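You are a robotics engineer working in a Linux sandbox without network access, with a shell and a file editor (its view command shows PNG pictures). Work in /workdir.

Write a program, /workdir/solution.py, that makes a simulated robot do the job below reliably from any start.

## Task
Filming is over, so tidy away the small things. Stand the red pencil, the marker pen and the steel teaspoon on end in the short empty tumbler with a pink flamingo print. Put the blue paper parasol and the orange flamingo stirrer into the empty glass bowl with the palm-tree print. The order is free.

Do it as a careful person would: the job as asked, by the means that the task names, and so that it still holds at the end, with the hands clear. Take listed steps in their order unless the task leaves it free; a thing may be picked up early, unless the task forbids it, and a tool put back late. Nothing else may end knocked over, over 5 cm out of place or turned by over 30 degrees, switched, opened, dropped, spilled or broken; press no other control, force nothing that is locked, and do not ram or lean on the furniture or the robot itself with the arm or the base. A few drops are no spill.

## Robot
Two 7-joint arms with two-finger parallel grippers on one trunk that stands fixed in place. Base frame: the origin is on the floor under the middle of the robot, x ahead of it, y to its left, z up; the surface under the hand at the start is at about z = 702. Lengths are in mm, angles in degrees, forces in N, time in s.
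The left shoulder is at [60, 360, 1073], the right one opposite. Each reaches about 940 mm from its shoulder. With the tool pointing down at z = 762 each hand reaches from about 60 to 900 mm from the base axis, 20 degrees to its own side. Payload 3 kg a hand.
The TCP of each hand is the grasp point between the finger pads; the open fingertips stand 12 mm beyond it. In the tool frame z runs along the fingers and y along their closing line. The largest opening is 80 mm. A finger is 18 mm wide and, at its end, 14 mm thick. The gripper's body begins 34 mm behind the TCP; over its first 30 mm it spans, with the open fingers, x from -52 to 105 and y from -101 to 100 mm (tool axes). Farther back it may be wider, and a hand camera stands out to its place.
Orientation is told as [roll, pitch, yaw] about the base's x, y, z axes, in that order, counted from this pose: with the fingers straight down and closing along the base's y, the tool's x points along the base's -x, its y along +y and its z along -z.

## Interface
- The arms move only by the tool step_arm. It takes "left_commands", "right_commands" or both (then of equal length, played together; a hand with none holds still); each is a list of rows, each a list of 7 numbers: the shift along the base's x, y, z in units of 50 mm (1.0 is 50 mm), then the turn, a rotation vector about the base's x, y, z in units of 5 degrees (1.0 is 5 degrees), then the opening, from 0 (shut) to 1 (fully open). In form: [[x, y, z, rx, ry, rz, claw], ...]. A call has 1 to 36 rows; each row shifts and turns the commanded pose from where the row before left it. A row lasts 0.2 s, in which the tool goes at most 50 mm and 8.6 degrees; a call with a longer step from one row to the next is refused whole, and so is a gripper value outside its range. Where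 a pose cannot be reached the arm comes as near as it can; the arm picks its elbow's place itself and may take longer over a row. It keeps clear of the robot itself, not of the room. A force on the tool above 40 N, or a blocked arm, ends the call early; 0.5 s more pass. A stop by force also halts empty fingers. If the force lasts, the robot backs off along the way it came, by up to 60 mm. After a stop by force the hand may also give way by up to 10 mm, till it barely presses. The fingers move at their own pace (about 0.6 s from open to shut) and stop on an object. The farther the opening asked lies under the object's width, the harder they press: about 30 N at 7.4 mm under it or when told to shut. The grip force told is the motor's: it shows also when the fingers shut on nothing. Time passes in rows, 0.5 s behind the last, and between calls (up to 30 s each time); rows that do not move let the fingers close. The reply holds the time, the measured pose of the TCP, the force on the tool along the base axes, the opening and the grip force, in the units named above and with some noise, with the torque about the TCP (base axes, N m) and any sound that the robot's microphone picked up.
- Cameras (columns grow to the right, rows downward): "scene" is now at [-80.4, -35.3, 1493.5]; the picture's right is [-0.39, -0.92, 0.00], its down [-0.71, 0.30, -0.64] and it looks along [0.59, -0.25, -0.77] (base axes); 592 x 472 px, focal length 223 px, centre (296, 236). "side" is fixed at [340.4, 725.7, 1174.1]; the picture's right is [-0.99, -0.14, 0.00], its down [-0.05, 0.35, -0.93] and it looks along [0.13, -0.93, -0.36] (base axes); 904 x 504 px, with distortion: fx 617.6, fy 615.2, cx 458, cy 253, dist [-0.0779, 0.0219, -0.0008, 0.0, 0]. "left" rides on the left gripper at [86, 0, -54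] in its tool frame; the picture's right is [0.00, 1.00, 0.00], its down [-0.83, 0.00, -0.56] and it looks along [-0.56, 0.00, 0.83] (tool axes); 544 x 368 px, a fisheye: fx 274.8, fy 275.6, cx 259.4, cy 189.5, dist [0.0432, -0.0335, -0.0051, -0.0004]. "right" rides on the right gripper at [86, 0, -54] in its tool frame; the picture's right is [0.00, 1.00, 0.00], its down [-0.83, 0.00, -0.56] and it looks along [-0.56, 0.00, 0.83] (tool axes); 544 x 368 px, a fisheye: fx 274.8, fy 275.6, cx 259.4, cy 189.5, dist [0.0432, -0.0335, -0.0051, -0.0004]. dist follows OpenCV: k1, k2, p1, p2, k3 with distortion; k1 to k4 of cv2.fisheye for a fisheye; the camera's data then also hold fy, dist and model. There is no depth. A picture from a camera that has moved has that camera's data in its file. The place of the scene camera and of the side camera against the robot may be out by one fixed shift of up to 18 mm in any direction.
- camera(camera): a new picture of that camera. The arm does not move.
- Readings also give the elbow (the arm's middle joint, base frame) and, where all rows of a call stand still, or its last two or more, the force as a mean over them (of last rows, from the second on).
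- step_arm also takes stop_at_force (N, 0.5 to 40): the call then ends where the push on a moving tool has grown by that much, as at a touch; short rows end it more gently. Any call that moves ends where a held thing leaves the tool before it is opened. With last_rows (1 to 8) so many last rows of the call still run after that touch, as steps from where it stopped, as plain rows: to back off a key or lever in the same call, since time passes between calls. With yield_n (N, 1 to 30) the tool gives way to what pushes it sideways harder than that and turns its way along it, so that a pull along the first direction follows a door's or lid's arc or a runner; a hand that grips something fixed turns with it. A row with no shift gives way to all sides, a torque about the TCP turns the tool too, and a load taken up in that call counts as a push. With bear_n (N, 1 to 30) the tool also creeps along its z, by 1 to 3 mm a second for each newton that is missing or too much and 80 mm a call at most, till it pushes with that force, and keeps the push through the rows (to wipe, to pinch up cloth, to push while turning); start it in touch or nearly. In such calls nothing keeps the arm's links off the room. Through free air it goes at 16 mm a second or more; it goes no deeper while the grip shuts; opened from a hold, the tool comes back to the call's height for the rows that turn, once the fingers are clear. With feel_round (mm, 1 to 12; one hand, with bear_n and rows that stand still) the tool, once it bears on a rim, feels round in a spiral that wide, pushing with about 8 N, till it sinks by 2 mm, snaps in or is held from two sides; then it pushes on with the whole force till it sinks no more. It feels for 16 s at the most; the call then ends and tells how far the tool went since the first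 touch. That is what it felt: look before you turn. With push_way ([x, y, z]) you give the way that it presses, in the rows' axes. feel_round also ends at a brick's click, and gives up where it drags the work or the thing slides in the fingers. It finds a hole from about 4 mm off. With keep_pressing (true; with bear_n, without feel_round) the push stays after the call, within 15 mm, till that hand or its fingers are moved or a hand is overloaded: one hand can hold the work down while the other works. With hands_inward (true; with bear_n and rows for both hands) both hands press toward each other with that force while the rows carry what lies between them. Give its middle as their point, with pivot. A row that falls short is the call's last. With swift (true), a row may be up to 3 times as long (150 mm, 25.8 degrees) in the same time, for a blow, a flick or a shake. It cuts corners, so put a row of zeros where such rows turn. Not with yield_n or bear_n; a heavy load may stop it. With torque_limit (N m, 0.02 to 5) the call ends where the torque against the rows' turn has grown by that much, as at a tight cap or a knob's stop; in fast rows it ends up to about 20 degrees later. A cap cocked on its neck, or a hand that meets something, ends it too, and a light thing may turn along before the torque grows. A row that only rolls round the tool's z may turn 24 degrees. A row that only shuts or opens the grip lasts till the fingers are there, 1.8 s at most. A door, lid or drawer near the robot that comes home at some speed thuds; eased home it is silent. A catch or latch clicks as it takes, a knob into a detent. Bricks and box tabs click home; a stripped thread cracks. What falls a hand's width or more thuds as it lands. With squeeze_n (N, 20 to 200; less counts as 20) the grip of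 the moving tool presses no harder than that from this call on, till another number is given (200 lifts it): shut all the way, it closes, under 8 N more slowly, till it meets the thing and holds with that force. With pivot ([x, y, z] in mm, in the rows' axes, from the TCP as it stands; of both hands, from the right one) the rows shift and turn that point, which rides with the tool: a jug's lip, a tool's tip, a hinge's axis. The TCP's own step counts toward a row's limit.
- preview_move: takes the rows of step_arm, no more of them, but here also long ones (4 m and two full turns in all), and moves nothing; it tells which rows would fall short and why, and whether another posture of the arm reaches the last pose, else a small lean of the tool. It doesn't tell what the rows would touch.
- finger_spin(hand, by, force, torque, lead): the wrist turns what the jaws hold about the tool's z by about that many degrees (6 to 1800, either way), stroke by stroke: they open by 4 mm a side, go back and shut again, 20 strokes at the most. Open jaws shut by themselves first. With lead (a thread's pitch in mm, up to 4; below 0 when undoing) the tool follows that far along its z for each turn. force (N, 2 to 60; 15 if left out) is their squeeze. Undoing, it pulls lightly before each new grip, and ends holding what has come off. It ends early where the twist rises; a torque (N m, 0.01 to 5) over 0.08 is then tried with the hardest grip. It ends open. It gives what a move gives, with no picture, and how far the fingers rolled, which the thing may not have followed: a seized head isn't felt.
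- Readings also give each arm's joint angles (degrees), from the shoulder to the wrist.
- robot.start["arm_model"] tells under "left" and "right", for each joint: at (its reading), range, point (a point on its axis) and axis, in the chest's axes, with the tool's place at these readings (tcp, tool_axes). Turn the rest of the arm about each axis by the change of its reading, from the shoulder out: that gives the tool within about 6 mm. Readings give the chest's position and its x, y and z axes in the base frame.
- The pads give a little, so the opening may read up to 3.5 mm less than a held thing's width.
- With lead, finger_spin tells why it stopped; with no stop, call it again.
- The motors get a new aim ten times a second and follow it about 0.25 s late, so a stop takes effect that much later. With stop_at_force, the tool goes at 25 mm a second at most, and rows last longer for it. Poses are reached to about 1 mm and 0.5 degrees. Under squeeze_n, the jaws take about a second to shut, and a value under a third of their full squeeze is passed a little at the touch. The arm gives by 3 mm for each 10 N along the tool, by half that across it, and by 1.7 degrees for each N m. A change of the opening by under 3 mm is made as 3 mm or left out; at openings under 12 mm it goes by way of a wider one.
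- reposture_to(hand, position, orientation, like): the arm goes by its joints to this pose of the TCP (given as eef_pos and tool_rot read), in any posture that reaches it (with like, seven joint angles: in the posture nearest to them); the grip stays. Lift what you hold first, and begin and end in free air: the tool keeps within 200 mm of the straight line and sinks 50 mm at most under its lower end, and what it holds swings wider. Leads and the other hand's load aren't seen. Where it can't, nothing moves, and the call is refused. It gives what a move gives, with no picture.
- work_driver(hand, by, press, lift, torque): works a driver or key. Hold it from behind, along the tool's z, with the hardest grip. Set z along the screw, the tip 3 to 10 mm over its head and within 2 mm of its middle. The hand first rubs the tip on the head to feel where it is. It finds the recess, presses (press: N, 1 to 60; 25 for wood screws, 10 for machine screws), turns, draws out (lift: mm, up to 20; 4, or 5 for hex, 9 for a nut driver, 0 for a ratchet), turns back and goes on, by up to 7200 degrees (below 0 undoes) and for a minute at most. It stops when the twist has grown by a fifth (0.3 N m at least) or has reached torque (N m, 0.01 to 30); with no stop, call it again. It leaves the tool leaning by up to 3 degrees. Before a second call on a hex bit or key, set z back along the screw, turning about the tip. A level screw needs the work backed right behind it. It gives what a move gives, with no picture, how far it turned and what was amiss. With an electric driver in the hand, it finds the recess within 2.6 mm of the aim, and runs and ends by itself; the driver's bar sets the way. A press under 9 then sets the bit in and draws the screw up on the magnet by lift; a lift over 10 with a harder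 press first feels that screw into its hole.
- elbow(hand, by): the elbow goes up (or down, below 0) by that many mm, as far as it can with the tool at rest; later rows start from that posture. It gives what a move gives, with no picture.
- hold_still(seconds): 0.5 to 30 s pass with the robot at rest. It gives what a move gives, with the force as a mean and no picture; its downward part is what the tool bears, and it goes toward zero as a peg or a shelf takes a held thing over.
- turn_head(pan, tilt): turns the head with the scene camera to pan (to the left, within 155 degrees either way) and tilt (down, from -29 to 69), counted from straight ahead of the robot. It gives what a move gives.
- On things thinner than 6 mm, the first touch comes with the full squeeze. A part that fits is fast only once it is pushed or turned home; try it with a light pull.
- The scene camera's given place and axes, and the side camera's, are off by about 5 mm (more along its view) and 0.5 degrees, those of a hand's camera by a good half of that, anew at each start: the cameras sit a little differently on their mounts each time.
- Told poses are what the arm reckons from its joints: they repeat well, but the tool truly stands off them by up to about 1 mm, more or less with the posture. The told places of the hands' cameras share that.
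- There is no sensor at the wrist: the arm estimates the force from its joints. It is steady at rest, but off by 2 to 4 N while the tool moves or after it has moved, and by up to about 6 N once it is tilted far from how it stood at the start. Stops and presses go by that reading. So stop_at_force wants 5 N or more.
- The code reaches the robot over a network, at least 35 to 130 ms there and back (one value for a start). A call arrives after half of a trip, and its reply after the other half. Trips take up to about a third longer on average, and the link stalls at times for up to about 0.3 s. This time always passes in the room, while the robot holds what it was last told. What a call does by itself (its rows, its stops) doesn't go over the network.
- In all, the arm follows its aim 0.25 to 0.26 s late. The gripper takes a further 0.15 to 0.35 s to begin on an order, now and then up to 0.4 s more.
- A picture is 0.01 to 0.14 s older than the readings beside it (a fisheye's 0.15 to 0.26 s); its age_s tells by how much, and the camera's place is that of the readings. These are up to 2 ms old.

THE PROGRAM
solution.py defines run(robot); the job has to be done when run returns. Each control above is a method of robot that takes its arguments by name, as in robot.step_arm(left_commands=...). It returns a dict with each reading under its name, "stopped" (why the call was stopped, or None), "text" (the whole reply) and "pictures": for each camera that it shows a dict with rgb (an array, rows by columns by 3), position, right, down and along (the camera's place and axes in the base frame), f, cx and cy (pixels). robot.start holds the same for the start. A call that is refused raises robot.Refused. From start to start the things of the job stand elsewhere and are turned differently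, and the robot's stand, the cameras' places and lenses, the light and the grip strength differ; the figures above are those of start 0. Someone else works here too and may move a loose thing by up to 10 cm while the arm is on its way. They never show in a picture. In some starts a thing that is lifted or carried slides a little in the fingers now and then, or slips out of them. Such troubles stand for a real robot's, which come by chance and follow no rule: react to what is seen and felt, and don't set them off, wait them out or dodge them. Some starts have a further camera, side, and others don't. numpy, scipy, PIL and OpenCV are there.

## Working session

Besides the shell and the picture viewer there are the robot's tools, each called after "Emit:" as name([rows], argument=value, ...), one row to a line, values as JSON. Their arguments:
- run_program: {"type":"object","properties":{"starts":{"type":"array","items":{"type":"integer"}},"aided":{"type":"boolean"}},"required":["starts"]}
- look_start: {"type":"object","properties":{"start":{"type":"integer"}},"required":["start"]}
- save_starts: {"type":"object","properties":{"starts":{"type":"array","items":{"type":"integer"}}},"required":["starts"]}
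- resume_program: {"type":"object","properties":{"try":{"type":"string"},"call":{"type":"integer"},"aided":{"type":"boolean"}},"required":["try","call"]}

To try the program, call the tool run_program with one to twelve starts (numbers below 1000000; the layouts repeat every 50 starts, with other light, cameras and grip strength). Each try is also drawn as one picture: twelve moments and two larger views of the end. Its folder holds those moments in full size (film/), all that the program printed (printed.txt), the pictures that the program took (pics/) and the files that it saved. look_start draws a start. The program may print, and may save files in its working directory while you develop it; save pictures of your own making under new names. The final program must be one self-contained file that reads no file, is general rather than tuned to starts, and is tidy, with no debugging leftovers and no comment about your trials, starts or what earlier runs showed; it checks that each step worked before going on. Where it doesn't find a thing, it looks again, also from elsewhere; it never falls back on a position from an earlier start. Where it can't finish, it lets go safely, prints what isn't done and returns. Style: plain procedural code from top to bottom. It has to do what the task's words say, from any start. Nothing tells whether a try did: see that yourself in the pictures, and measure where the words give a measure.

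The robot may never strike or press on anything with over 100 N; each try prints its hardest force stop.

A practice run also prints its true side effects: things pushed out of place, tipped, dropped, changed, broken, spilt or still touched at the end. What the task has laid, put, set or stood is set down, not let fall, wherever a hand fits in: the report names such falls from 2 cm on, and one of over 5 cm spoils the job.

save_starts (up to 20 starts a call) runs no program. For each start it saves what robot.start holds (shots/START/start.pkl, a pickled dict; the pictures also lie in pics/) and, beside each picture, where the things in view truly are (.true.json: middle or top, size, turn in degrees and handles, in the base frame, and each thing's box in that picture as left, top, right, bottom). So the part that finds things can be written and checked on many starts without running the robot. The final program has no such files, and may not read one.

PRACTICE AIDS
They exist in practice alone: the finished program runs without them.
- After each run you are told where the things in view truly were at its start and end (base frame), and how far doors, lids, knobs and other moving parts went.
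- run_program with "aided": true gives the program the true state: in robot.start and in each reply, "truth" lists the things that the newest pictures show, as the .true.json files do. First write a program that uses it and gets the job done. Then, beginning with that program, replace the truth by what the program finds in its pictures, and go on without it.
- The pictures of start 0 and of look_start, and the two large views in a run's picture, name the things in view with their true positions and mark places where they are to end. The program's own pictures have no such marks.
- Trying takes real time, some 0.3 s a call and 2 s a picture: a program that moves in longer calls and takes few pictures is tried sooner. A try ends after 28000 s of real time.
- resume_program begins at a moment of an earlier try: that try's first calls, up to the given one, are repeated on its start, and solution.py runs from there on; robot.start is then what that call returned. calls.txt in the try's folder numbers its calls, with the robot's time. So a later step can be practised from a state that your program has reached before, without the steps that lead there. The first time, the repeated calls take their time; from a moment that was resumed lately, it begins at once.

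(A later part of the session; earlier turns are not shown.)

```bash
cd /workdir && cat src/30_see.py src/32_vessels.py src/40_arms.py
```

```text
# ---------------------------------------------------------------- finding things

def plan_grid(low, high, step, height):
    x, y = np.meshgrid(np.arange(low[0], high[0], step), np.arange(low[1], high[1], step), indexing='ij')
    return np.stack([x, y, np.full_like(x, height, float)], -1)


def nearness(view, points):
    """A view's say about these points: more from close by and from above."""
    away = view['position'] - points
    return np.clip(away[..., 2], 30, None) / (norm(away) + 50) ** 3


def best_views(views, points, count, share=0.):
    """The views that show these points best, none worth less than that share of the best."""
    points = np.reshape(points, (-1, 3))
    worth = [np.mean(nearness(view, points)) * np.mean(~np.isnan(sample(view, points, 'light')[0])) ** 3 for view in views]
    return [views[i] for i in np.argsort(worth)[::-1][:count] if worth[i] > share * max(worth)]


def from_above(views, grid, colour):
    """A colour map of a level plane. What stands off the plane differs between the views and is voted down."""
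    values = np.array([sample(view, grid, colour)[0] for view in views])
    weights = np.where(np.isnan(values), 0, [nearness(view, grid) for view in views])
    order = np.argsort(values, 0)
    total = np.cumsum(np.take_along_axis(weights, order, 0), 0)
    middle = np.take_along_axis(order, np.argmax(total >= total[-1] / 2, 0)[None], 0)
    return np.nan_to_num(np.take_along_axis(values, middle, 0)[0])


def probe_table(kind):
    probes = THINGS[kind]['probes']
    numbers, colours = np.array([p[:5] for p in probes], float), np.array([p[5] for p in probes])
    return numbers[:, :3], numbers[:, 3], numbers[:, 4] / numbers[:, 4].clip(0).sum(), colours


def likeness(kind, views, feet, axes, witnesses=1):
    """How well the views show the thing at each of these poses: 1 for a perfect match, about 0 for none."""
    spots, across, weights, colours = probe_table(kind)
    on_thing = feet[:, None] + spots @ axes.transpose(0, 2, 1)
    total, count = np.zeros(on_thing.shape[:2]), np.zeros(on_thing.shape[:2])
    for view in views:
        points = on_thing + unit(np.cross(axes[:, :, 2], feet - view['position']))[:, None] * across[:, None]
        for colour in set(colours):
            value = sample(view, points[:, colours == colour], colour)[0]
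            total[:, colours == colour] += np.nan_to_num(value)
            count[:, colours == colour] += ~np.isnan(value)
    return total / np.maximum(count, witnesses) @ weights / np.maximum((count > 0) @ weights.clip(0), 0.7)


def fit_pose(kind, views, feet, axes, shift, turn, witnesses=1, allowed=None):
    """Improves the best of the given poses by random steps that shrink; shift and turn size them along the base axes."""
    random, pivot = np.random.default_rng(0), 0.84 * LENGTH[kind]
    for step in range(16):
        scores = np.concatenate([likeness(kind, views, feet[i:i + 2000], axes[i:i + 2000], witnesses)
                                 for i in range(0, len(feet), 2000)])
        if allowed:
            scores = scores + allowed(feet, axes)
        top = np.argsort(-scores)[:24 if step < 8 else 8]
        found = {'kind': kind, 'foot': feet[top[0]], 'axes': axes[top[0]], 'score': float(scores[top[0]])}
        parents = np.repeat(top, 360 // len(top))
        size = 0.85 ** step * random.random((len(parents), 1)) * (np.diff(parents, prepend=-1) == 0)[:, None]
        middles = feet[parents] + pivot * axes[parents, :, 2] + size * shift * random.standard_normal((len(parents), 3))
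        axes = rotation(size * turn * random.standard_normal((len(parents), 3))) @ axes[parents]
        if kind in ('stirrer', 'teaspoon') and np.all(turn):
            axes = axes @ rotation(size * [0, 0, 60] * random.standard_normal((len(parents), 1)))
        feet = middles - pivot * axes[:, :, 2]
    return found


def along(thing, z):
    return thing['foot'] + np.multiply.outer(z, thing['axes'][:, 2])


def find_lying(kind, views, table, low, high, rims=()):
    """Searches a stretch of the table for a thing that lies flat on it."""
    spots, across, weights, colours = probe_table(kind)
    height, half = table + {'teaspoon': 7, 'marker': 9}.get(kind, 3.5), LENGTH[kind] / 2
    grid, reach = plan_grid(np.subtract(low, 50), np.add(high, 50), 2., height), int(half / 2) + 6
    maps = {colour: from_above(views, grid, colour) for colour in set(colours)}
    free = np.all([norm(grid[..., :2] - rim[:2]) > 0.8 * rim[3] for rim in rims], 0)
    guesses = []
    for azimuth in range(0, 360, 3):
        axes = frame(direction(azimuth), direction(azimuth + 90))
        cells = np.rint(np.stack([spots[:, 0] + across, spots[:, 2] - half], 1) @ axes[:2, ::2].T / 2).astype(int) + reach
        response = 0
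        for colour, image in maps.items():
            kernel = np.zeros((2 * reach + 1,) * 2, np.float32)
            np.add.at(kernel, tuple(cells[colours == colour].T), weights[colours == colour])
            response = response + cv2.filter2D(image, -1, kernel, borderType=cv2.BORDER_CONSTANT) * free
        guesses.append((response.max(), grid.reshape(-1, 3)[response.argmax()], axes))
    fits, tried = [], []
    for _, middle, axes in sorted(guesses, key=lambda guess: -guess[0]):
        if len(tried) < 4 and all(norm(middle - other) > 25 or axes[:, 2] @ way < 0 for other, way in tried):
            tried.append((middle, axes[:, 2]))
            ends = middle + np.outer([-half, 0, half], axes[:, 2])
            fits.append(fit_pose(kind, best_views(views, ends, 3, 0.4), ends[[0, 0]], np.array([axes, axes * [-1, -1, 1]]),
                                 np.array([4, 4, 0]), np.array([0, 0, 4])))
    return max(fits, key=lambda fit: fit['score'])


def find_leaning(kind, views, table, rim):
    """Searches a vessel for a thing that stands in it."""
    random, count, floor = np.random.default_rng(0), 8000, table + FLOOR

    def scatter(radius, z):
        return [*rim[:2], z] + direction(random.uniform(0, 360, count)) * radius * random.random((count, 1)) ** 0.25

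    def allowed(feet, axes):
        at_rim = feet + axes[:, :, 2] * ((rim[2] - feet[:, 2]) / axes[:, 2, 2].clip(0.05))[:, None]
        astray = ((norm(feet[:, :2] - rim[:2]) - wall_radius(rim, table, feet[:, 2])).clip(0)
                  + (norm(at_rim[:, :2] - rim[:2]) - rim[3]).clip(0)
                  + (floor - feet[:, 2]).clip(0) + (feet[:, 2] - floor - 0.3 * rim[3]).clip(0))
        return -0.02 * astray

    feet = scatter(wall_radius(rim, table, floor + 3) - 3, floor + 3)
    axes = frame(scatter(rim[3] - 4, rim[2]) - feet, random.standard_normal((count, 3)))
    return fit_pose(kind, best_views(views, rim[:3], 4), feet, axes, np.full(3, 5), np.full(3, 6), 2, allowed)


def find_parasol(views, table, low, high):
    """Searches the space over a stretch of the table for the blue canopy."""
    guesses = []
    for height in np.arange(table + 20, table + 220, 10):
        grid = plan_grid(low, high, 6., height)
        blue = np.array([sample(view, grid, 'blue')[0] for view in views])
        votes = ndimage.uniform_filter(np.nansum(blue, 0) / np.maximum((~np.isnan(blue)).sum(0), 2), 7)
        guesses.append((votes.max(), grid.reshape(-1, 3)[votes.argmax()]))
    middle, random = max(guesses, key=lambda guess: guess[0])[1], np.random.default_rng(0)
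    axes = frame(direction(random.uniform(0, 360, 1500), random.uniform(0, 85, 1500)), UP + 0.1)
    feet = middle + random.normal(0, 7, (1500, 3)) - 86 * axes[:, :, 2]
    return fit_pose('parasol', best_views(views, middle, 5), feet, axes, np.full(3, 4), np.full(3, 8), 2)
# ---------------------------------------------------------------- finding glass vessels
# A vessel is told by its rim, as x, y, z and radius.

def rim_lines(views, grid):
    """Thin lines in a level plane, as complex numbers: their size is the strength, their angle twice the normal's."""
    total, count = 0, 0
    for view in views:
        light = sample(view, grid, 'light')[0]
        xx, yy, xy = (cv2.Sobel(light, -1, dx, dy, ksize=3) for dx, dy in ((0, 2), (2, 0), (1, 1)))
        line = (xx - yy + 2j * xy) * np.sign(xx + yy)
        total, count = total + np.nan_to_num(line / (np.abs(line) + 0.6)), count + ~np.isnan(light)
    return (total / np.maximum(count, min(3, len(views)))).astype(np.complex64)


def find_rims(views, low, high, heights, radii):
    """Level circles with their middles in this stretch of the table, as (score, rim), the best first."""
    margin = int(max(radii) / 2) + 3
    grid = plan_grid(np.subtract(low[:2], 2 * margin), np.add(high[:2], 2 * margin), 2., 0)
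    size = [fft.next_fast_len(n) for n in grid.shape[:2]]
    offset = np.add.outer(np.fft.fftfreq(size[0], 0.5 / size[0]), 1j * np.fft.fftfreq(size[1], 0.5 / size[1]))
    masks = [ramp(np.abs(np.abs(offset) - radius), 2, 0) for radius in radii]
    rings = [fft.fft2((mask * np.exp(-2j * np.angle(offset)) / mask.sum()).astype(np.complex64)) for mask in masks]
    inner = np.s_[margin:grid.shape[0] - margin, margin:grid.shape[1] - margin]
    best = np.zeros(grid[inner].shape[:2])
    circles = np.zeros(best.shape + (2,))
    for height in heights:
        lines = fft.fft2(rim_lines(views, grid + height * UP), size)
        for radius, ring in zip(radii, rings):
            votes = fft.ifft2(lines * ring).real[inner]
            circles[votes > best] = height, radius
            best = np.maximum(best, votes)
    rims = []
    for i, j in sorted(np.argwhere(best == ndimage.maximum_filter(best, 21)), key=lambda cell: -best[tuple(cell)]):
        patch = np.s_[max(i - 1, 0):i + 2, max(j - 1, 0):j + 2]
        weight = (best[patch] - 0.6 * best[i, j]).clip(1e-6)[..., None]
        rim = np.r_[(grid[inner][patch][..., :2] * weight).sum((0, 1)) / weight.sum(), circles[i, j]]
        if best[i, j] > 0.1 and not any(overlap(rim, other) for _, other in rims):
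            rims.append((float(best[i, j]), rim))
    return rims


def overlap(rim, other):
    return norm(rim[:2] - other[:2]) < rim[3] + other[3] - 12


def wall_radius(rim, table, z):
    """A vessel's radius at a height: glasses have nearly upright walls, bowls have round ones."""
    share = ramp(z, table, rim[2])
    if rim[3] < 55:
        return rim[3] * (0.92 + 0.08 * share)
    return rim[3] * np.interp(share, [0, 0.12, 0.25, 0.4, 0.6, 1], [0.47, 0.6, 0.71, 0.8, 0.885, 1])


def round_points(rim, radii, heights):
    ring = direction(np.arange(0, 360, 4.))
    return np.array([[*rim[:2], z] + radius * ring for radius, z in zip(radii, heights)])


def mean_seen(views, points, colour):
    return float(np.nan_to_num(np.nanmean([sample(view, points, colour)[0] for view in views])))


def print_and_filling(views, rim, table, colour):
    """How much of a vessel's wall bears a print of this colour, and how much of its floor is covered."""
    views, heights = best_views(views, rim[:3], 4), np.linspace(table + 15, rim[2] - 8, 12)
    wall = round_points(rim, wall_radius(rim, table, heights), heights)
    floor = round_points(rim, rim[3] * np.array([0.15, 0.3, 0.45]), [table + 25] * 3)
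    return mean_seen(views, wall, colour), mean_seen(views, floor, 'grey')


def find_leaves(views, table, rims):
    """Spots of foliage, as the places above the table that are green from every side."""
    spots = []
    for height in np.arange(table + 60, table + 260, 20):
        grid = plan_grid(*TABLE_SEARCH, 10., height)
        green = np.array([sample(view, grid, 'green')[0] for view in views])
        spots.append(grid[((green > 0.5).sum(0) >= 2) & ((green < 0.5).sum(0) == 0)])
    spots = np.concatenate(spots)
    for rim in rims:
        spots = spots[norm(spots[:, :2] - rim[:2]) > rim[3] + 25]
    cells, counts = np.unique(np.rint(spots / 40), axis=0, return_counts=True)
    return 40 * cells[counts >= 2]
# ---------------------------------------------------------------- the arms' reach and room

def arm_model(start, hand):
    model = start['arm_model'][hand]
    axes, origin = np.array(start['chest axes']).T, np.array(start['chest position'])
    return {'at': np.array(model['at']), 'range': np.array(model['range']),
            'point': np.array(model['point']) @ axes.T + origin, 'axis': unit(model['axis']) @ axes.T,
            'tcp': axes @ model['tcp'] + origin, 'tool': axes @ np.array(model['tool_axes']).T}


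def forward(arm, q):
    """For rows of joint angles: the tool's place and axes, and each joint's place and axis."""
    turn, shift = np.tile(np.eye(3), (len(q), 1, 1)), np.zeros((len(q), 3))
    points, axes = [], []
    for j in range(7):
        points.append(turn @ arm['point'][j] + shift)
        axes.append(turn @ arm['axis'][j])
        turn = turn @ rotation(np.outer(q[:, j] - arm['at'][j], arm['axis'][j]))
        shift = points[-1] - turn @ arm['point'][j]
    return turn @ arm['tcp'] + shift, turn @ arm['tool'], np.stack(points, 1), np.stack(axes, 1)


def inverse(arm, p, R, seed=None):
    """Joint angles for rows of tool poses, and how awkward each is: infinitely, if it is out of reach."""
    low, high = arm['range'][:, 0] + 5, arm['range'][:, 1] - 5
    low[3] = 30
    if seed is None:
        q = np.tile([0., 40, 0, 95, 0, 45, 0], (len(p), 1))
        q[:, 0] = azimuth_of(p - arm['point'][0]) * np.sign(arm['axis'][0, 2])
        _, R1, _, axes = forward(arm, q)
        twist = R1.transpose(0, 2, 1) @ R
        roll = np.degrees(np.arctan2(twist[:, 1, 0] - twist[:, 0, 1], twist[:, 0, 0] + twist[:, 1, 1]))
        q[:, 6] = roll * dot(axes[:, 6], R1[:, :, 2])
        low[6], high[6] = -720, 720
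    else:
        q = np.array(np.broadcast_to(seed, (len(p), 7)))
    for step in range(40):
        if step == 18 and seed is None:
            middle = arm['range'][6].mean()
            q[:, 6] = (q[:, 6] - middle + 180) % 360 + middle - 180
            low[6], high[6] = arm['range'][6] + [5, -5]
        p1, R1, points, axes = forward(arm, q)
        miss = np.hstack([p - p1, 200 * np.radians(rotation_vector(R @ R1.transpose(0, 2, 1)))])
        ease = np.where((q <= low) | (q >= high), 0.3, 1) * [1, 1, 0.5, 1, 1, 1, 1]
        J = np.concatenate([np.cross(axes, p1[:, None] - points), 200 * axes], 2) * ease[..., None]
        change = np.degrees(J @ np.linalg.solve(J.transpose(0, 2, 1) @ J + 60 * np.eye(6), miss[..., None]))[..., 0] * ease
        q = np.clip(q + change / np.maximum(1, np.abs(change).max(1, keepdims=True) / 15), low, high)
    awkward = (1.5 * np.exp(-np.minimum(q - low, high - q) / 10).sum(1) + (q[:, 2] / 50) ** 2 + (q[:, 4] / 110) ** 4)
    return q, np.where(norm(miss) < 1, awkward, np.inf)


def hand_balls(gap):
    """The hand as balls (x, y, z, radius) in the tool's axes; the six finger balls come first."""
    return np.array([(0, side * (gap / 2 + out), z, r) for side in (-1, 1)
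                     for out, z, r in ((7, 3, 10), (11, -12, 12), (16, -26, 13))]
                    + [(x, y, -46, 13) for x in (-10, 10) for y in range(-88, 89, 16)]
                    + [(0, y, -76, 32) for y in range(-69, 70, 23)]
                    + [(-36, 0, -56, 20), (-36, 0, -72, 20), (86, 0, -61, 24), (60, 0, -82, 18), (40, 0, -92, 16),
                       (0, 0, -130, 55), (0, 0, -170, 50), (0, 0, -207, 50)]
                    + [(*(60 * direction(a)[:2]), -128, 25) for a in range(0, 360, 45)], float)


def thing_balls(kind):
    shape = np.array(THINGS[kind]['shape'], float)
    z = np.linspace(shape[0, 0], shape[-1, 0], int(LENGTH[kind] / 6))
    balls = [(0, 0, height, np.interp(height, *shape.T)) for height in z]
    if kind == 'parasol':
        balls += [(*(r * direction(a)[:2]), 93 - r / 3, 4) for r in (10, 20, 30) for a in range(0, 360, 450 // r)]
    return np.array(balls)


def placed(balls, p, R):
    """Balls given in the axes R at p, in the base frame; p and R may be rows."""
    centres = np.asarray(p)[..., None, :] + balls[:, :3] @ np.swapaxes(R, -1, -2)
    return np.concatenate([centres, np.broadcast_to(balls[:, 3:], centres.shape[:-1] + (1,))], -1)


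def link_balls(arm, q):
    """The forearm and the wrist as balls."""
    points = forward(arm, q)[2]
    centres = [points[:, 3] + share * (points[:, 4] - points[:, 3]) for share in np.linspace(0, 1, 7)] + [points[:, 6]]
    return np.concatenate([np.stack(centres, 1), np.full((len(q), len(centres), 1), 65.)], -1)


def gaps_to(balls, others):
    distance, nearest = cKDTree(others[:, :3]).query(balls[..., :3], distance_upper_bound=220)
    return np.minimum(distance - np.append(others[:, 3], 0)[nearest], 150) - balls[..., 3]


def room(job, balls, without=None, on_table=0):
    """For each row of balls, its least gap to anything known; the first on_table balls may touch the table."""
    x, z, radius = balls[..., 0], balls[..., 2], balls[..., 3]
    gaps = z - job['table'] - radius
    gaps[..., :on_table] = 100
    gaps = np.minimum(gaps, np.hypot((x - PLATFORM[0]).clip(0), (z - PLATFORM[1]).clip(0)) - radius)
    for name, rim in job['rims'].items():
        beside = norm(balls[..., :2] - rim[:2]) - wall_radius(rim, job['table'], z)
        beside = np.abs(beside + 1.5) - 1.5 if name in ('tumbler', 'bowl', 'glass') else beside
        gaps = np.minimum(gaps, np.hypot(beside.clip(0), (z - rim[2]).clip(0)) - radius)
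    others = [placed(thing_balls(kind), thing['foot'], thing['axes'])
              for kind, thing in job['things'].items() if kind != without]
    for group in others + [job['leaves']]:
        if len(group):
            gaps = np.minimum(gaps, gaps_to(balls, group))
    return gaps.min(-1)


def tightness(gap, least=2., scale=9.):
    """A cost that grows as a gap shrinks, and is infinite under the least gap."""
    return np.where(gap < least, np.inf, 4 * np.exp(-(gap - least).clip(0) / scale))
```

```bash
cd /workdir && cat src/50_plan.py src/60_move.py
```

```text
# ---------------------------------------------------------------- planning a grip and a place

def pick_rows(table, rows):
    return {name: column[rows] for name, column in table.items()}


def add_reach(job, hand, poses, count):
    """Keeps the cheapest poses that the arm reaches, also at their offsets, with the awkwardness in their cost."""
    arm, order = job['arms'][hand], np.argsort(poses['cost'])[:count]
    poses = pick_rows(poses, order[np.isfinite(poses['cost'][order])])
    if len(poses['cost']):
        poses['q'], awkward = inverse(arm, poses['p'], poses['R'])
        poses['cost'] = poses['cost'] + awkward + tightness(room(job, link_balls(arm, poses['q'])), 5, 15)
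        poses = pick_rows(poses, np.isfinite(poses['cost']))
    for name in ('before', 'after'):
        if name in poses and len(poses['cost']):
            poses['cost'] = poses['cost'] + 0.3 * inverse(arm, poses['p'] + poses[name], poses['R'], poses['q'])[1]
    order = np.argsort(poses['cost'])
    return pick_rows(poses, order[np.isfinite(poses['cost'][order])])


def fingertip_drop(R, gap):
    """How far the lowest corner of the fingers hangs under the TCP."""
    return -12 * R[:, 2, 2] + 9 * np.abs(R[:, 2, 0]) + (gap / 2 + 12) * np.abs(R[:, 2, 1])


def grip_axes(axis, side, tilt, flip):
    """Fingers that close across an axis, come from that side and tilt toward the foot; flip -1 turns the camera away."""
    cos, sin = np.cos(np.radians(tilt))[:, None], np.sin(np.radians(tilt))[:, None]
    return frame(-side * cos - axis * sin, flip[:, None] * (side * sin - axis * cos))


def grips(job, thing):
    """The ways to take hold of a thing that have room for the hand, as columns."""
    kind, axis, lying = thing['kind'], thing['axes'][:, 2], thing['where'] == 'table'
    spots = GRIPS[kind] + [(106.5, 2.5, 0, 0)] * (kind == 'parasol')
    rolls, skews = ((0, -10, 10, -20, 20), (0, -20, 20, -40, 40, -55, 55)) if lying else (range(-180, 180, 10), (0,))
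    tilts = (-45, -35, -25, -12, 0, 12, 25, 35, 45, 60) + (75, 82, 90) * (kind == 'parasol')
    spot, tilt, flip, roll, skew = combinations(range(len(spots)), tilts, (1, -1), rolls, skews)
    z, width, height, cost = np.array(spots, float)[spot.astype(int)].T
    knob = z > LENGTH[kind]
    side = rotation(np.outer(roll, axis)) @ unit(UP - axis * axis[2] + [1e-3, 0, 0])
    straight = grip_axes(axis, side, tilt, flip)
    R = rotation(side * skew[:, None]) @ straight
    if kind == 'stirrer' and not lying:
        flat = np.abs(R[:, :, 1] @ thing['axes'][:, 1])
        width = np.where(width > 10, np.where(flat > 0.7, 6, width), width)
        cost = cost + (z > 150) * 8 * flat ** 2 * (1 - flat ** 2)
    gap = np.where(knob, 16, (width + 20 + 18 * np.abs(np.sin(np.radians(skew)))) / np.cos(np.radians(skew))).round()
    p = along(thing, z) + lying * height[:, None] * UP - np.where(knob, 0, 2)[:, None] * R[:, :, 2]
    raised = (job['table'] + fingertip_drop(R, gap) - p[:, 2]).clip(0) / (-R[:, 2, 2]).clip(0.2)
    p = p - raised[:, None] * R[:, :, 2]
    bite = (along(thing, z)[:, 2] + height - job['table']) - (gap + width + 24) / 2 * np.abs(R[:, 2, 1])
    cost = cost + np.where(knob, ((90 - tilt) / 14) ** 2, (tilt / np.where(raised > 5, 38, 55)) ** 4)
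    cost = cost + (skew / 22) ** 2 + (R[:, 2, 1] / (0.2 if lying else 0.7)) ** 2
    cost[(bite < 1.5) | (gap > 78) | (knob != (tilt > 65)) | (R[:, 2, 2] > -0.2)] = np.inf
    rise = LENGTH[kind] if kind == 'parasol' else max(rim[2] for rim in job['rims'].values()) - thing['foot'][2] + 30
    lift = 100 * unit(UP - 0.5 * R[:, :, 2]) if lying or lean_of(axis) > 45 else np.tile(rise * axis, (len(p), 1))
    found = pick_rows({'p': p, 'R': R, 'straight': straight, 'gap': gap, 'width': width, 'z': z, 'tilt': tilt, 'flip': flip,
                       'touch': raised > 0, 'before': -60 * R[:, :, 2], 'after': lift, 'cost': cost}, cost < 14)
    for gap in set(found['gap']):
        rows = found['gap'] == gap
        gaps = [room(job, placed(hand_balls(gap), found['p'][rows] + share * found['before'][rows], found['R'][rows]), kind, 6)
                for share in (0, 0.5)]
        found['cost'][rows] += tightness(np.min(gaps, 0), 2, 6)
    return found


def hold_of(thing, p, R):
    """A thing's pose in the axes of a tool at p, R."""
    return {'kind': thing['kind'], 'foot': (thing['foot'] - p) @ R, 'axes': R.T @ thing['axes']}


def held_balls(hold):
    return placed(thing_balls(hold['kind']), hold['foot'], hold['axes'])


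def stances(job, kind):
    """Good poses for a thing in its vessel: its lower end, the way up along it, and a cost."""
    rim, floor = job['rims'][GOAL[kind]], job['table'] + FLOOR
    leans, backs, sideways = {'parasol': ((25, 35, 45, 55), (30,), (0,)), 'stirrer': ((55,), (40,), (0, -18, 18))}.get(
        kind, ((4, 10, 16, 22), (-8, 0, 8, 15), (0, -12, 12)))
    azimuth, lean, back, aside = combinations(range(0, 360, 15), leans, backs, sideways)
    ends = [*rim[:2], floor + 1] - direction(azimuth) * back[:, None] + direction(azimuth + 90) * aside[:, None]
    ways = direction(azimuth, lean)
    balls = placed(thing_balls(kind), ends, frame(ways, direction(azimuth + 90)))
    alone = {**job, 'things': {}, 'leaves': []}
    wall = np.min([room(alone, balls[:, 2:] + [0, 0, rise, 0], on_table=99) for rise in (0, 30, 60)], 0)
    crowd = np.min([room({**job, 'rims': {}}, balls + [0, 0, rise, 0], kind, 99) for rise in (0, 20, 40)], 0)
    cost = 0.5 * tightness(wall, 1, 4) + 0.6 * tightness(crowd, -12, 8)
    cost = cost + {'parasol': (55 - lean) / 10, 'stirrer': np.abs(aside) / 40}.get(kind, (22 - lean) / 60)
    best = np.arange(len(cost)).reshape(-1, len(backs) * len(sideways))
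    best = best[np.arange(len(best)), cost[best].argmin(1)]
    best = best[np.isfinite(cost[best])]
    return ends[best], ways[best], cost[best]


def places_in_vessel(job, hand, hold, options):
    """Tool poses that put the held thing into its vessel, the best first."""
    kind, (ends, ways, cost) = hold['kind'], options
    end, way = hold['foot'], hold['axes'][:, 2]
    if kind in ('pencil', 'marker') and -end @ way < LENGTH[kind] / 2:
        end, way = end + LENGTH[kind] * way, -way
    stance, roll = combinations(range(len(ends)), range(0, 360, 20))
    stance = stance.astype(int)
    R = rotation(ways[stance] * roll[:, None]) @ frame(ways, UP)[stance] @ frame(way, [1, 0, 0.3]).T
    p, tilt = ends[stance] - R @ end, lean_of(-R[:, :, 2])
    rise = job['rims'][GOAL[kind]][2] + 40 - job['table']
    found = {'p': p, 'R': R, 'before': np.tile(rise * UP, (len(p), 1)), 'after': -50 * R[:, :, 2],
             'cost': cost[stance] + (tilt / 65) ** 4 + (R[:, 2, 1] / 0.5) ** 2}
    found = pick_rows(found, found['cost'] < 8)
    found['cost'] += tightness(room(job, placed(hand_balls(hold['gap']), found['p'], found['R']), kind), 3, 8)
    return add_reach(job, hand, found, 500)


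def places_on_table(job, hand, thing, p, R):
    """Tool poses that lay a thing down as it lies now, but on a free spot within easy reach of both arms."""
    kind, middle = thing['kind'], along(thing, LENGTH[thing['kind']] / 2)
    x, y, turn = combinations(np.arange(380, 701, 40), np.arange(-200, 201, 40), range(-180, 180, 30))
    spots, turns = np.stack([x, y, np.full_like(x, middle[2])], 1), rotation(np.outer(turn, UP))
    p, R = spots + turns @ (p - middle), turns @ R
    balls = placed(thing_balls(kind), spots + turns @ (thing['foot'] - middle), turns @ thing['axes'])
    inward = (turns @ thing['axes'][:, 2])[:, 0]
    cost = (tightness(room(job, balls, kind, 999), 15, 40) + 0.5 * inward + np.abs(turn) / 180
            + norm(spots[:, :2] - [520, 0]) / 200 + tightness(room(job, placed(hand_balls(40), p, R), kind, 6), 5))
    cost[job['on_table'].find_simplex(spots[:, :2]) < 0] = np.inf
    return add_reach(job, hand, {'p': p, 'R': R, 'before': np.tile(90 * UP, (len(p), 1)), 'after': -50 * R[:, :, 2],
                                 'cost': cost}, 300)


def plan_move(job, thing):
    """The best hand and grip to bring a thing to its vessel, or else to a handier spot on the table."""
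    found, options, plans = grips(job, thing), stances(job, thing['kind']), []
    for hand in HANDS:
        reached, seen = add_reach(job, hand, found, 2500), set()
        for row in range(len(reached['cost'])):
            grip = {**pick_rows(reached, row), 'hand': hand}
            grip['hold'] = {**hold_of(thing, grip['p'], grip['straight']), 'gap': grip['width'] + 14}
            if row == 0 and thing['where'] == 'table':
                plans.append({**grip, 'total': grip['cost'] + 6 + 3 * job['shifts'][thing['kind']], 'goal': 'table'})
            family = grip['z'], grip['tilt'], grip['flip']
            low_grip = min(grip['z'], LENGTH[thing['kind']] - grip['z']) > 55 or (grip['z'] < 100 and thing['kind'] in ('teaspoon', 'parasol'))
            if family in seen or low_grip or len(seen) >= 10 or grip['cost'] > min([9] + [plan['total'] for plan in plans]) - 1:
                continue
            seen.add(family)
            places = places_in_vessel(job, hand, grip['hold'], options)
            if len(places['cost']):
                plans.append({**grip, 'total': grip['cost'] + places['cost'][0], 'goal': GOAL[thing['kind']], 'place': pick_rows(places, 0)})
    return min(plans, key=lambda plan: plan['total'], default=None)


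def plan_rake(job, thing):
    """A way to hook shut fingers behind a lying thing that no grip reaches, and to draw it toward a shoulder."""
    kind, plans = thing['kind'], []
    z, beyond, turn, tilt, spin = combinations(np.linspace(8, LENGTH[kind] - 8, 9), (12, 6, 0), range(-45, 46, 15),
                                               (0, 15, 25, 35, 45), (0, 180))
    for hand in HANDS:
        outward = azimuth_of(along(thing, z) - job['arms'][hand]['point'][0])
        R, radius = tool_pose(outward + turn, tilt, spin), np.interp(z, *np.array(THINGS[kind]['shape']).T)
        p = along(thing, z) + direction(outward + turn) * (beyond * (radius + 7) / 12)[:, None]
        p[:, 2] = job['table'] + fingertip_drop(R, 0)
        stroke = -90 * direction(outward + turn / 2)
        gaps = np.min([room(job, placed(hand_balls(0), p + share * stroke, R), kind, 6) for share in (0, 0.3, 0.6, 1)], 0)
        cost = tightness(gaps, 3) + (12 - beyond) / 8 + 2 * np.abs(direction(outward + turn) @ thing['axes'][:, 2]) ** 2
        found = add_reach(job, hand, {'p': p, 'R': R, 'before': np.tile(60 * UP, (len(p), 1)), 'after': stroke, 'cost': cost}, 2000)
        if len(found['cost']):
            plans.append({**pick_rows(found, 0), 'hand': hand, 'goal': 'nearer'})
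    return min(plans, key=lambda plan: plan['cost'], default=None)
# ---------------------------------------------------------------- moving and looking

def pose(job, hand):
    now = job['now']
    return (np.array(now[hand + '_eef_pos'], float),
            Rotation.from_euler('xyz', now[hand + '_tool_rot'], degrees=True).as_matrix() @ TOOL_DOWN)


def joints(job, hand):
    return np.array(job['now'][hand + '_joint angles'], float)


def other(hand):
    return HANDS[1 - HANDS.index(hand)]


def follow(job, hand, path, pace=30., rest=0, **options):
    """Goes through the poses at pace mm a row; tells whether the tool got to the last one."""
    (p0, R0), rows, claw = pose(job, hand), [], float(job['gap'][hand]) / 80
    for p, R in path:
        shift, turn = p - p0, rotation_vector(R @ R0.T)
        count = int(max(1, np.ceil(norm(shift) / pace), np.ceil(norm(turn) / min(8, pace / 3))))
        rows += [[*map(float, shift / count / 50), *map(float, turn / count / 5), claw]] * count
        p0, R0 = p, R
    rows += [[0] * 6 + [claw]] * rest
    for first in range(0, len(rows), 36):
        job['now'] = job['robot'].step_arm(**{hand + '_commands': rows[first:first + 36]}, **options)
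        if job['now']['stopped']:
            note(job, hand, 'STOP', job['now']['stopped'][:110], 'short', (p0 - pose(job, hand)[0]).round(1))
            return False
    p, R = pose(job, hand)
    if norm(p - p0) > 3 or norm(rotation_vector(R @ R0.T)) > 2: note(job, hand, 'OFF', (p - p0).round(1), norm(rotation_vector(R @ R0.T)).round(1), joints(job, hand))
    return norm(p - p0) < 3 and norm(rotation_vector(R @ R0.T)) < 2


def shift(job, hand, by, pace=20., **options):
    p, R = pose(job, hand)
    return follow(job, hand, [(p + by, R)], pace, **options)


def set_gap(job, hand, gap):
    """Moves the fingers, waits for them, and gives the opening that they reach."""
    job['gap'][hand] = gap
    follow(job, hand, [], rest=5)
    return job['now'][hand + '_finger_gap']


def holding(job, hand):
    """Whether the fingers still stand on the thing that they took."""
    if job['hold'][hand] and job['now'][hand + '_finger_gap'] < max(0.8, 0.15 * job['hold'][hand]['width']):
        job['hold'][hand] = None
    return job['hold'][hand] is not None


def load_balls(job, hand):
    """The hand and what it holds."""
    hold = job['hold'][hand]
    return np.vstack([hand_balls(max(job['gap'][hand], 20))] + ([held_balls(hold)] if hold else []))


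def arm_room(job, hand, p, R, q):
    """For rows of poses, the least gap from this arm to the things, and to the other arm less a margin."""
    second = other(hand)
    second = np.vstack([placed(load_balls(job, second), *pose(job, second)),
                        link_balls(job['arms'][second], joints(job, second)[None])[0]])
    balls = np.concatenate([placed(load_balls(job, hand), p, R), link_balls(job['arms'][hand], q)], 1)
    return np.minimum(room(job, balls), gaps_to(balls, second).min(-1) - 30)


def route(job, hand, p, R, q):
    """Poses that turn all joints evenly to q, raised in the middle as far as it takes to keep clear."""
    arm, q0, (p0, R0), routes = job['arms'][hand], joints(job, hand), pose(job, hand), []
    share = np.linspace(0, 1, int(max(np.abs(q - q0).max() / 6, norm(p - p0) / 35)) + 4)
    angles = q0 + np.outer(share, q - q0)
    even, turns = forward(arm, angles)[:2]
    even += np.outer(1 - share, p0 - even[0]) + np.outer(share, p - even[-1])
    turns[0], turns[-1] = R0, R
    wanted = None
    for height, steep in ((0, 1), (40, 4), (80, 4), (130, 5), (190, 6), (100, 30), (200, 30)):
        path = even + np.outer(height * np.clip(steep * np.minimum(share, 1 - share), 0, 1), UP)
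        reached, awkward = inverse(arm, path, turns, angles) if height else (angles, np.zeros(1))
        gaps = arm_room(job, hand, path, turns, reached)
        if wanted is None:
            wanted = np.minimum(30, np.minimum(gaps[0] + 0.1 * norm(path - p0), gaps[-1] + 0.1 * norm(path - p)) - 3)
        routes.append(((wanted - gaps).max().clip(0) + 25 * np.isinf(awkward[1:-1]).any(), list(zip(path[1:], turns[1:]))))
        if routes[-1][0] == 0:
            break
    lack, path = min(routes, key=lambda found: found[0])
    if lack > 0: note(job, hand, 'route lacks', round(lack, 1))
    return path


def travel(job, hand, p, R, q):
    """Goes through free air to a pose, and tries again from where it is if it falls short."""
    held = holding(job, hand)
    for attempt in range(3):
        if follow(job, hand, route(job, hand, p, R, q), 28 if held else 42, rest=2):
            return holding(job, hand) == held
        if holding(job, hand) != held:
            return False
        if job['now']['stopped']:
            shift(job, hand, 30 * UP)
        elif attempt and pose(job, hand)[0][2] > job['table'] + 230 and not held:
            try:
                job['now'] = job['robot'].reposture_to(hand=hand, position=p.tolist(), like=q.tolist(), orientation=Rotation.from_matrix(
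                    R @ TOOL_DOWN).as_euler('xyz', degrees=True).tolist())
            except job['robot'].Refused:
                return False
    return False


def go_to(job, hand, p, R):
    q, awkward = inverse(job['arms'][hand], np.array([p], float), R[None])
    return np.isfinite(awkward[0]) and travel(job, hand, np.array(p, float), R, q[0])


def park(job, hand):
    side = 1 if hand == 'left' else -1
    spot = np.array([380., 560 * side, job['table'] + 380])
    return norm(pose(job, hand)[0] - spot) < 10 or go_to(job, hand, spot, tool_pose(20 * side, 0))


def photograph(job, hand):
    view = make_view(job['robot'].camera(camera=hand)['pictures'][hand], hand)
    return mounted(view, job['mount'][hand])


def look_at(job, hand, target, distance=240., unlike=(), across=None):
    """A picture of a place from wherever is handy: from another side than the unlike views, and along across."""
    azimuth, lean, stretch, spin = combinations(range(0, 360, 30), (3, 20, 35, 50), (1, 1.3, 1.7), range(0, 360, 60))
    back = direction(azimuth, lean)
    R = tool_pose(azimuth + 180, lean, spin) @ rotation([0, 22, 0])
    p = target + back * (distance * stretch)[:, None] - R @ CAMERA
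    cost = 3 * (stretch - 1) + (lean / 55) ** 2 + (lean_of(-R[:, :, 2]) / 55) ** 4 + (norm(p - pose(job, hand)[0]) / 500) ** 2
    for view in unlike:
        cost = cost + 5 * ramp(back @ unit(view['position'] - target), 0.7, 0.95)
    if across is not None:
        cost = cost + 3 * ramp(np.abs(back @ across), 0.55, 0.1)
    found = add_reach(job, hand, {'p': p, 'R': R, 'cost': cost}, 500)
    if len(found['cost']):
        cost = (found['cost'] + np.abs(found['q'] - joints(job, hand)).max(1) / 120
                + tightness(arm_room(job, hand, found['p'], found['R'], found['q']), 25, 15))
        best = pick_rows(found, cost.argmin())
        if np.isfinite(cost.min()):
            travel(job, hand, best['p'], best['R'], best['q'])
        else: note(job, hand, 'no viewpoint')
    return photograph(job, hand)


def nearer_hand(point):
    return 'left' if point[1] > -60 else 'right'
```

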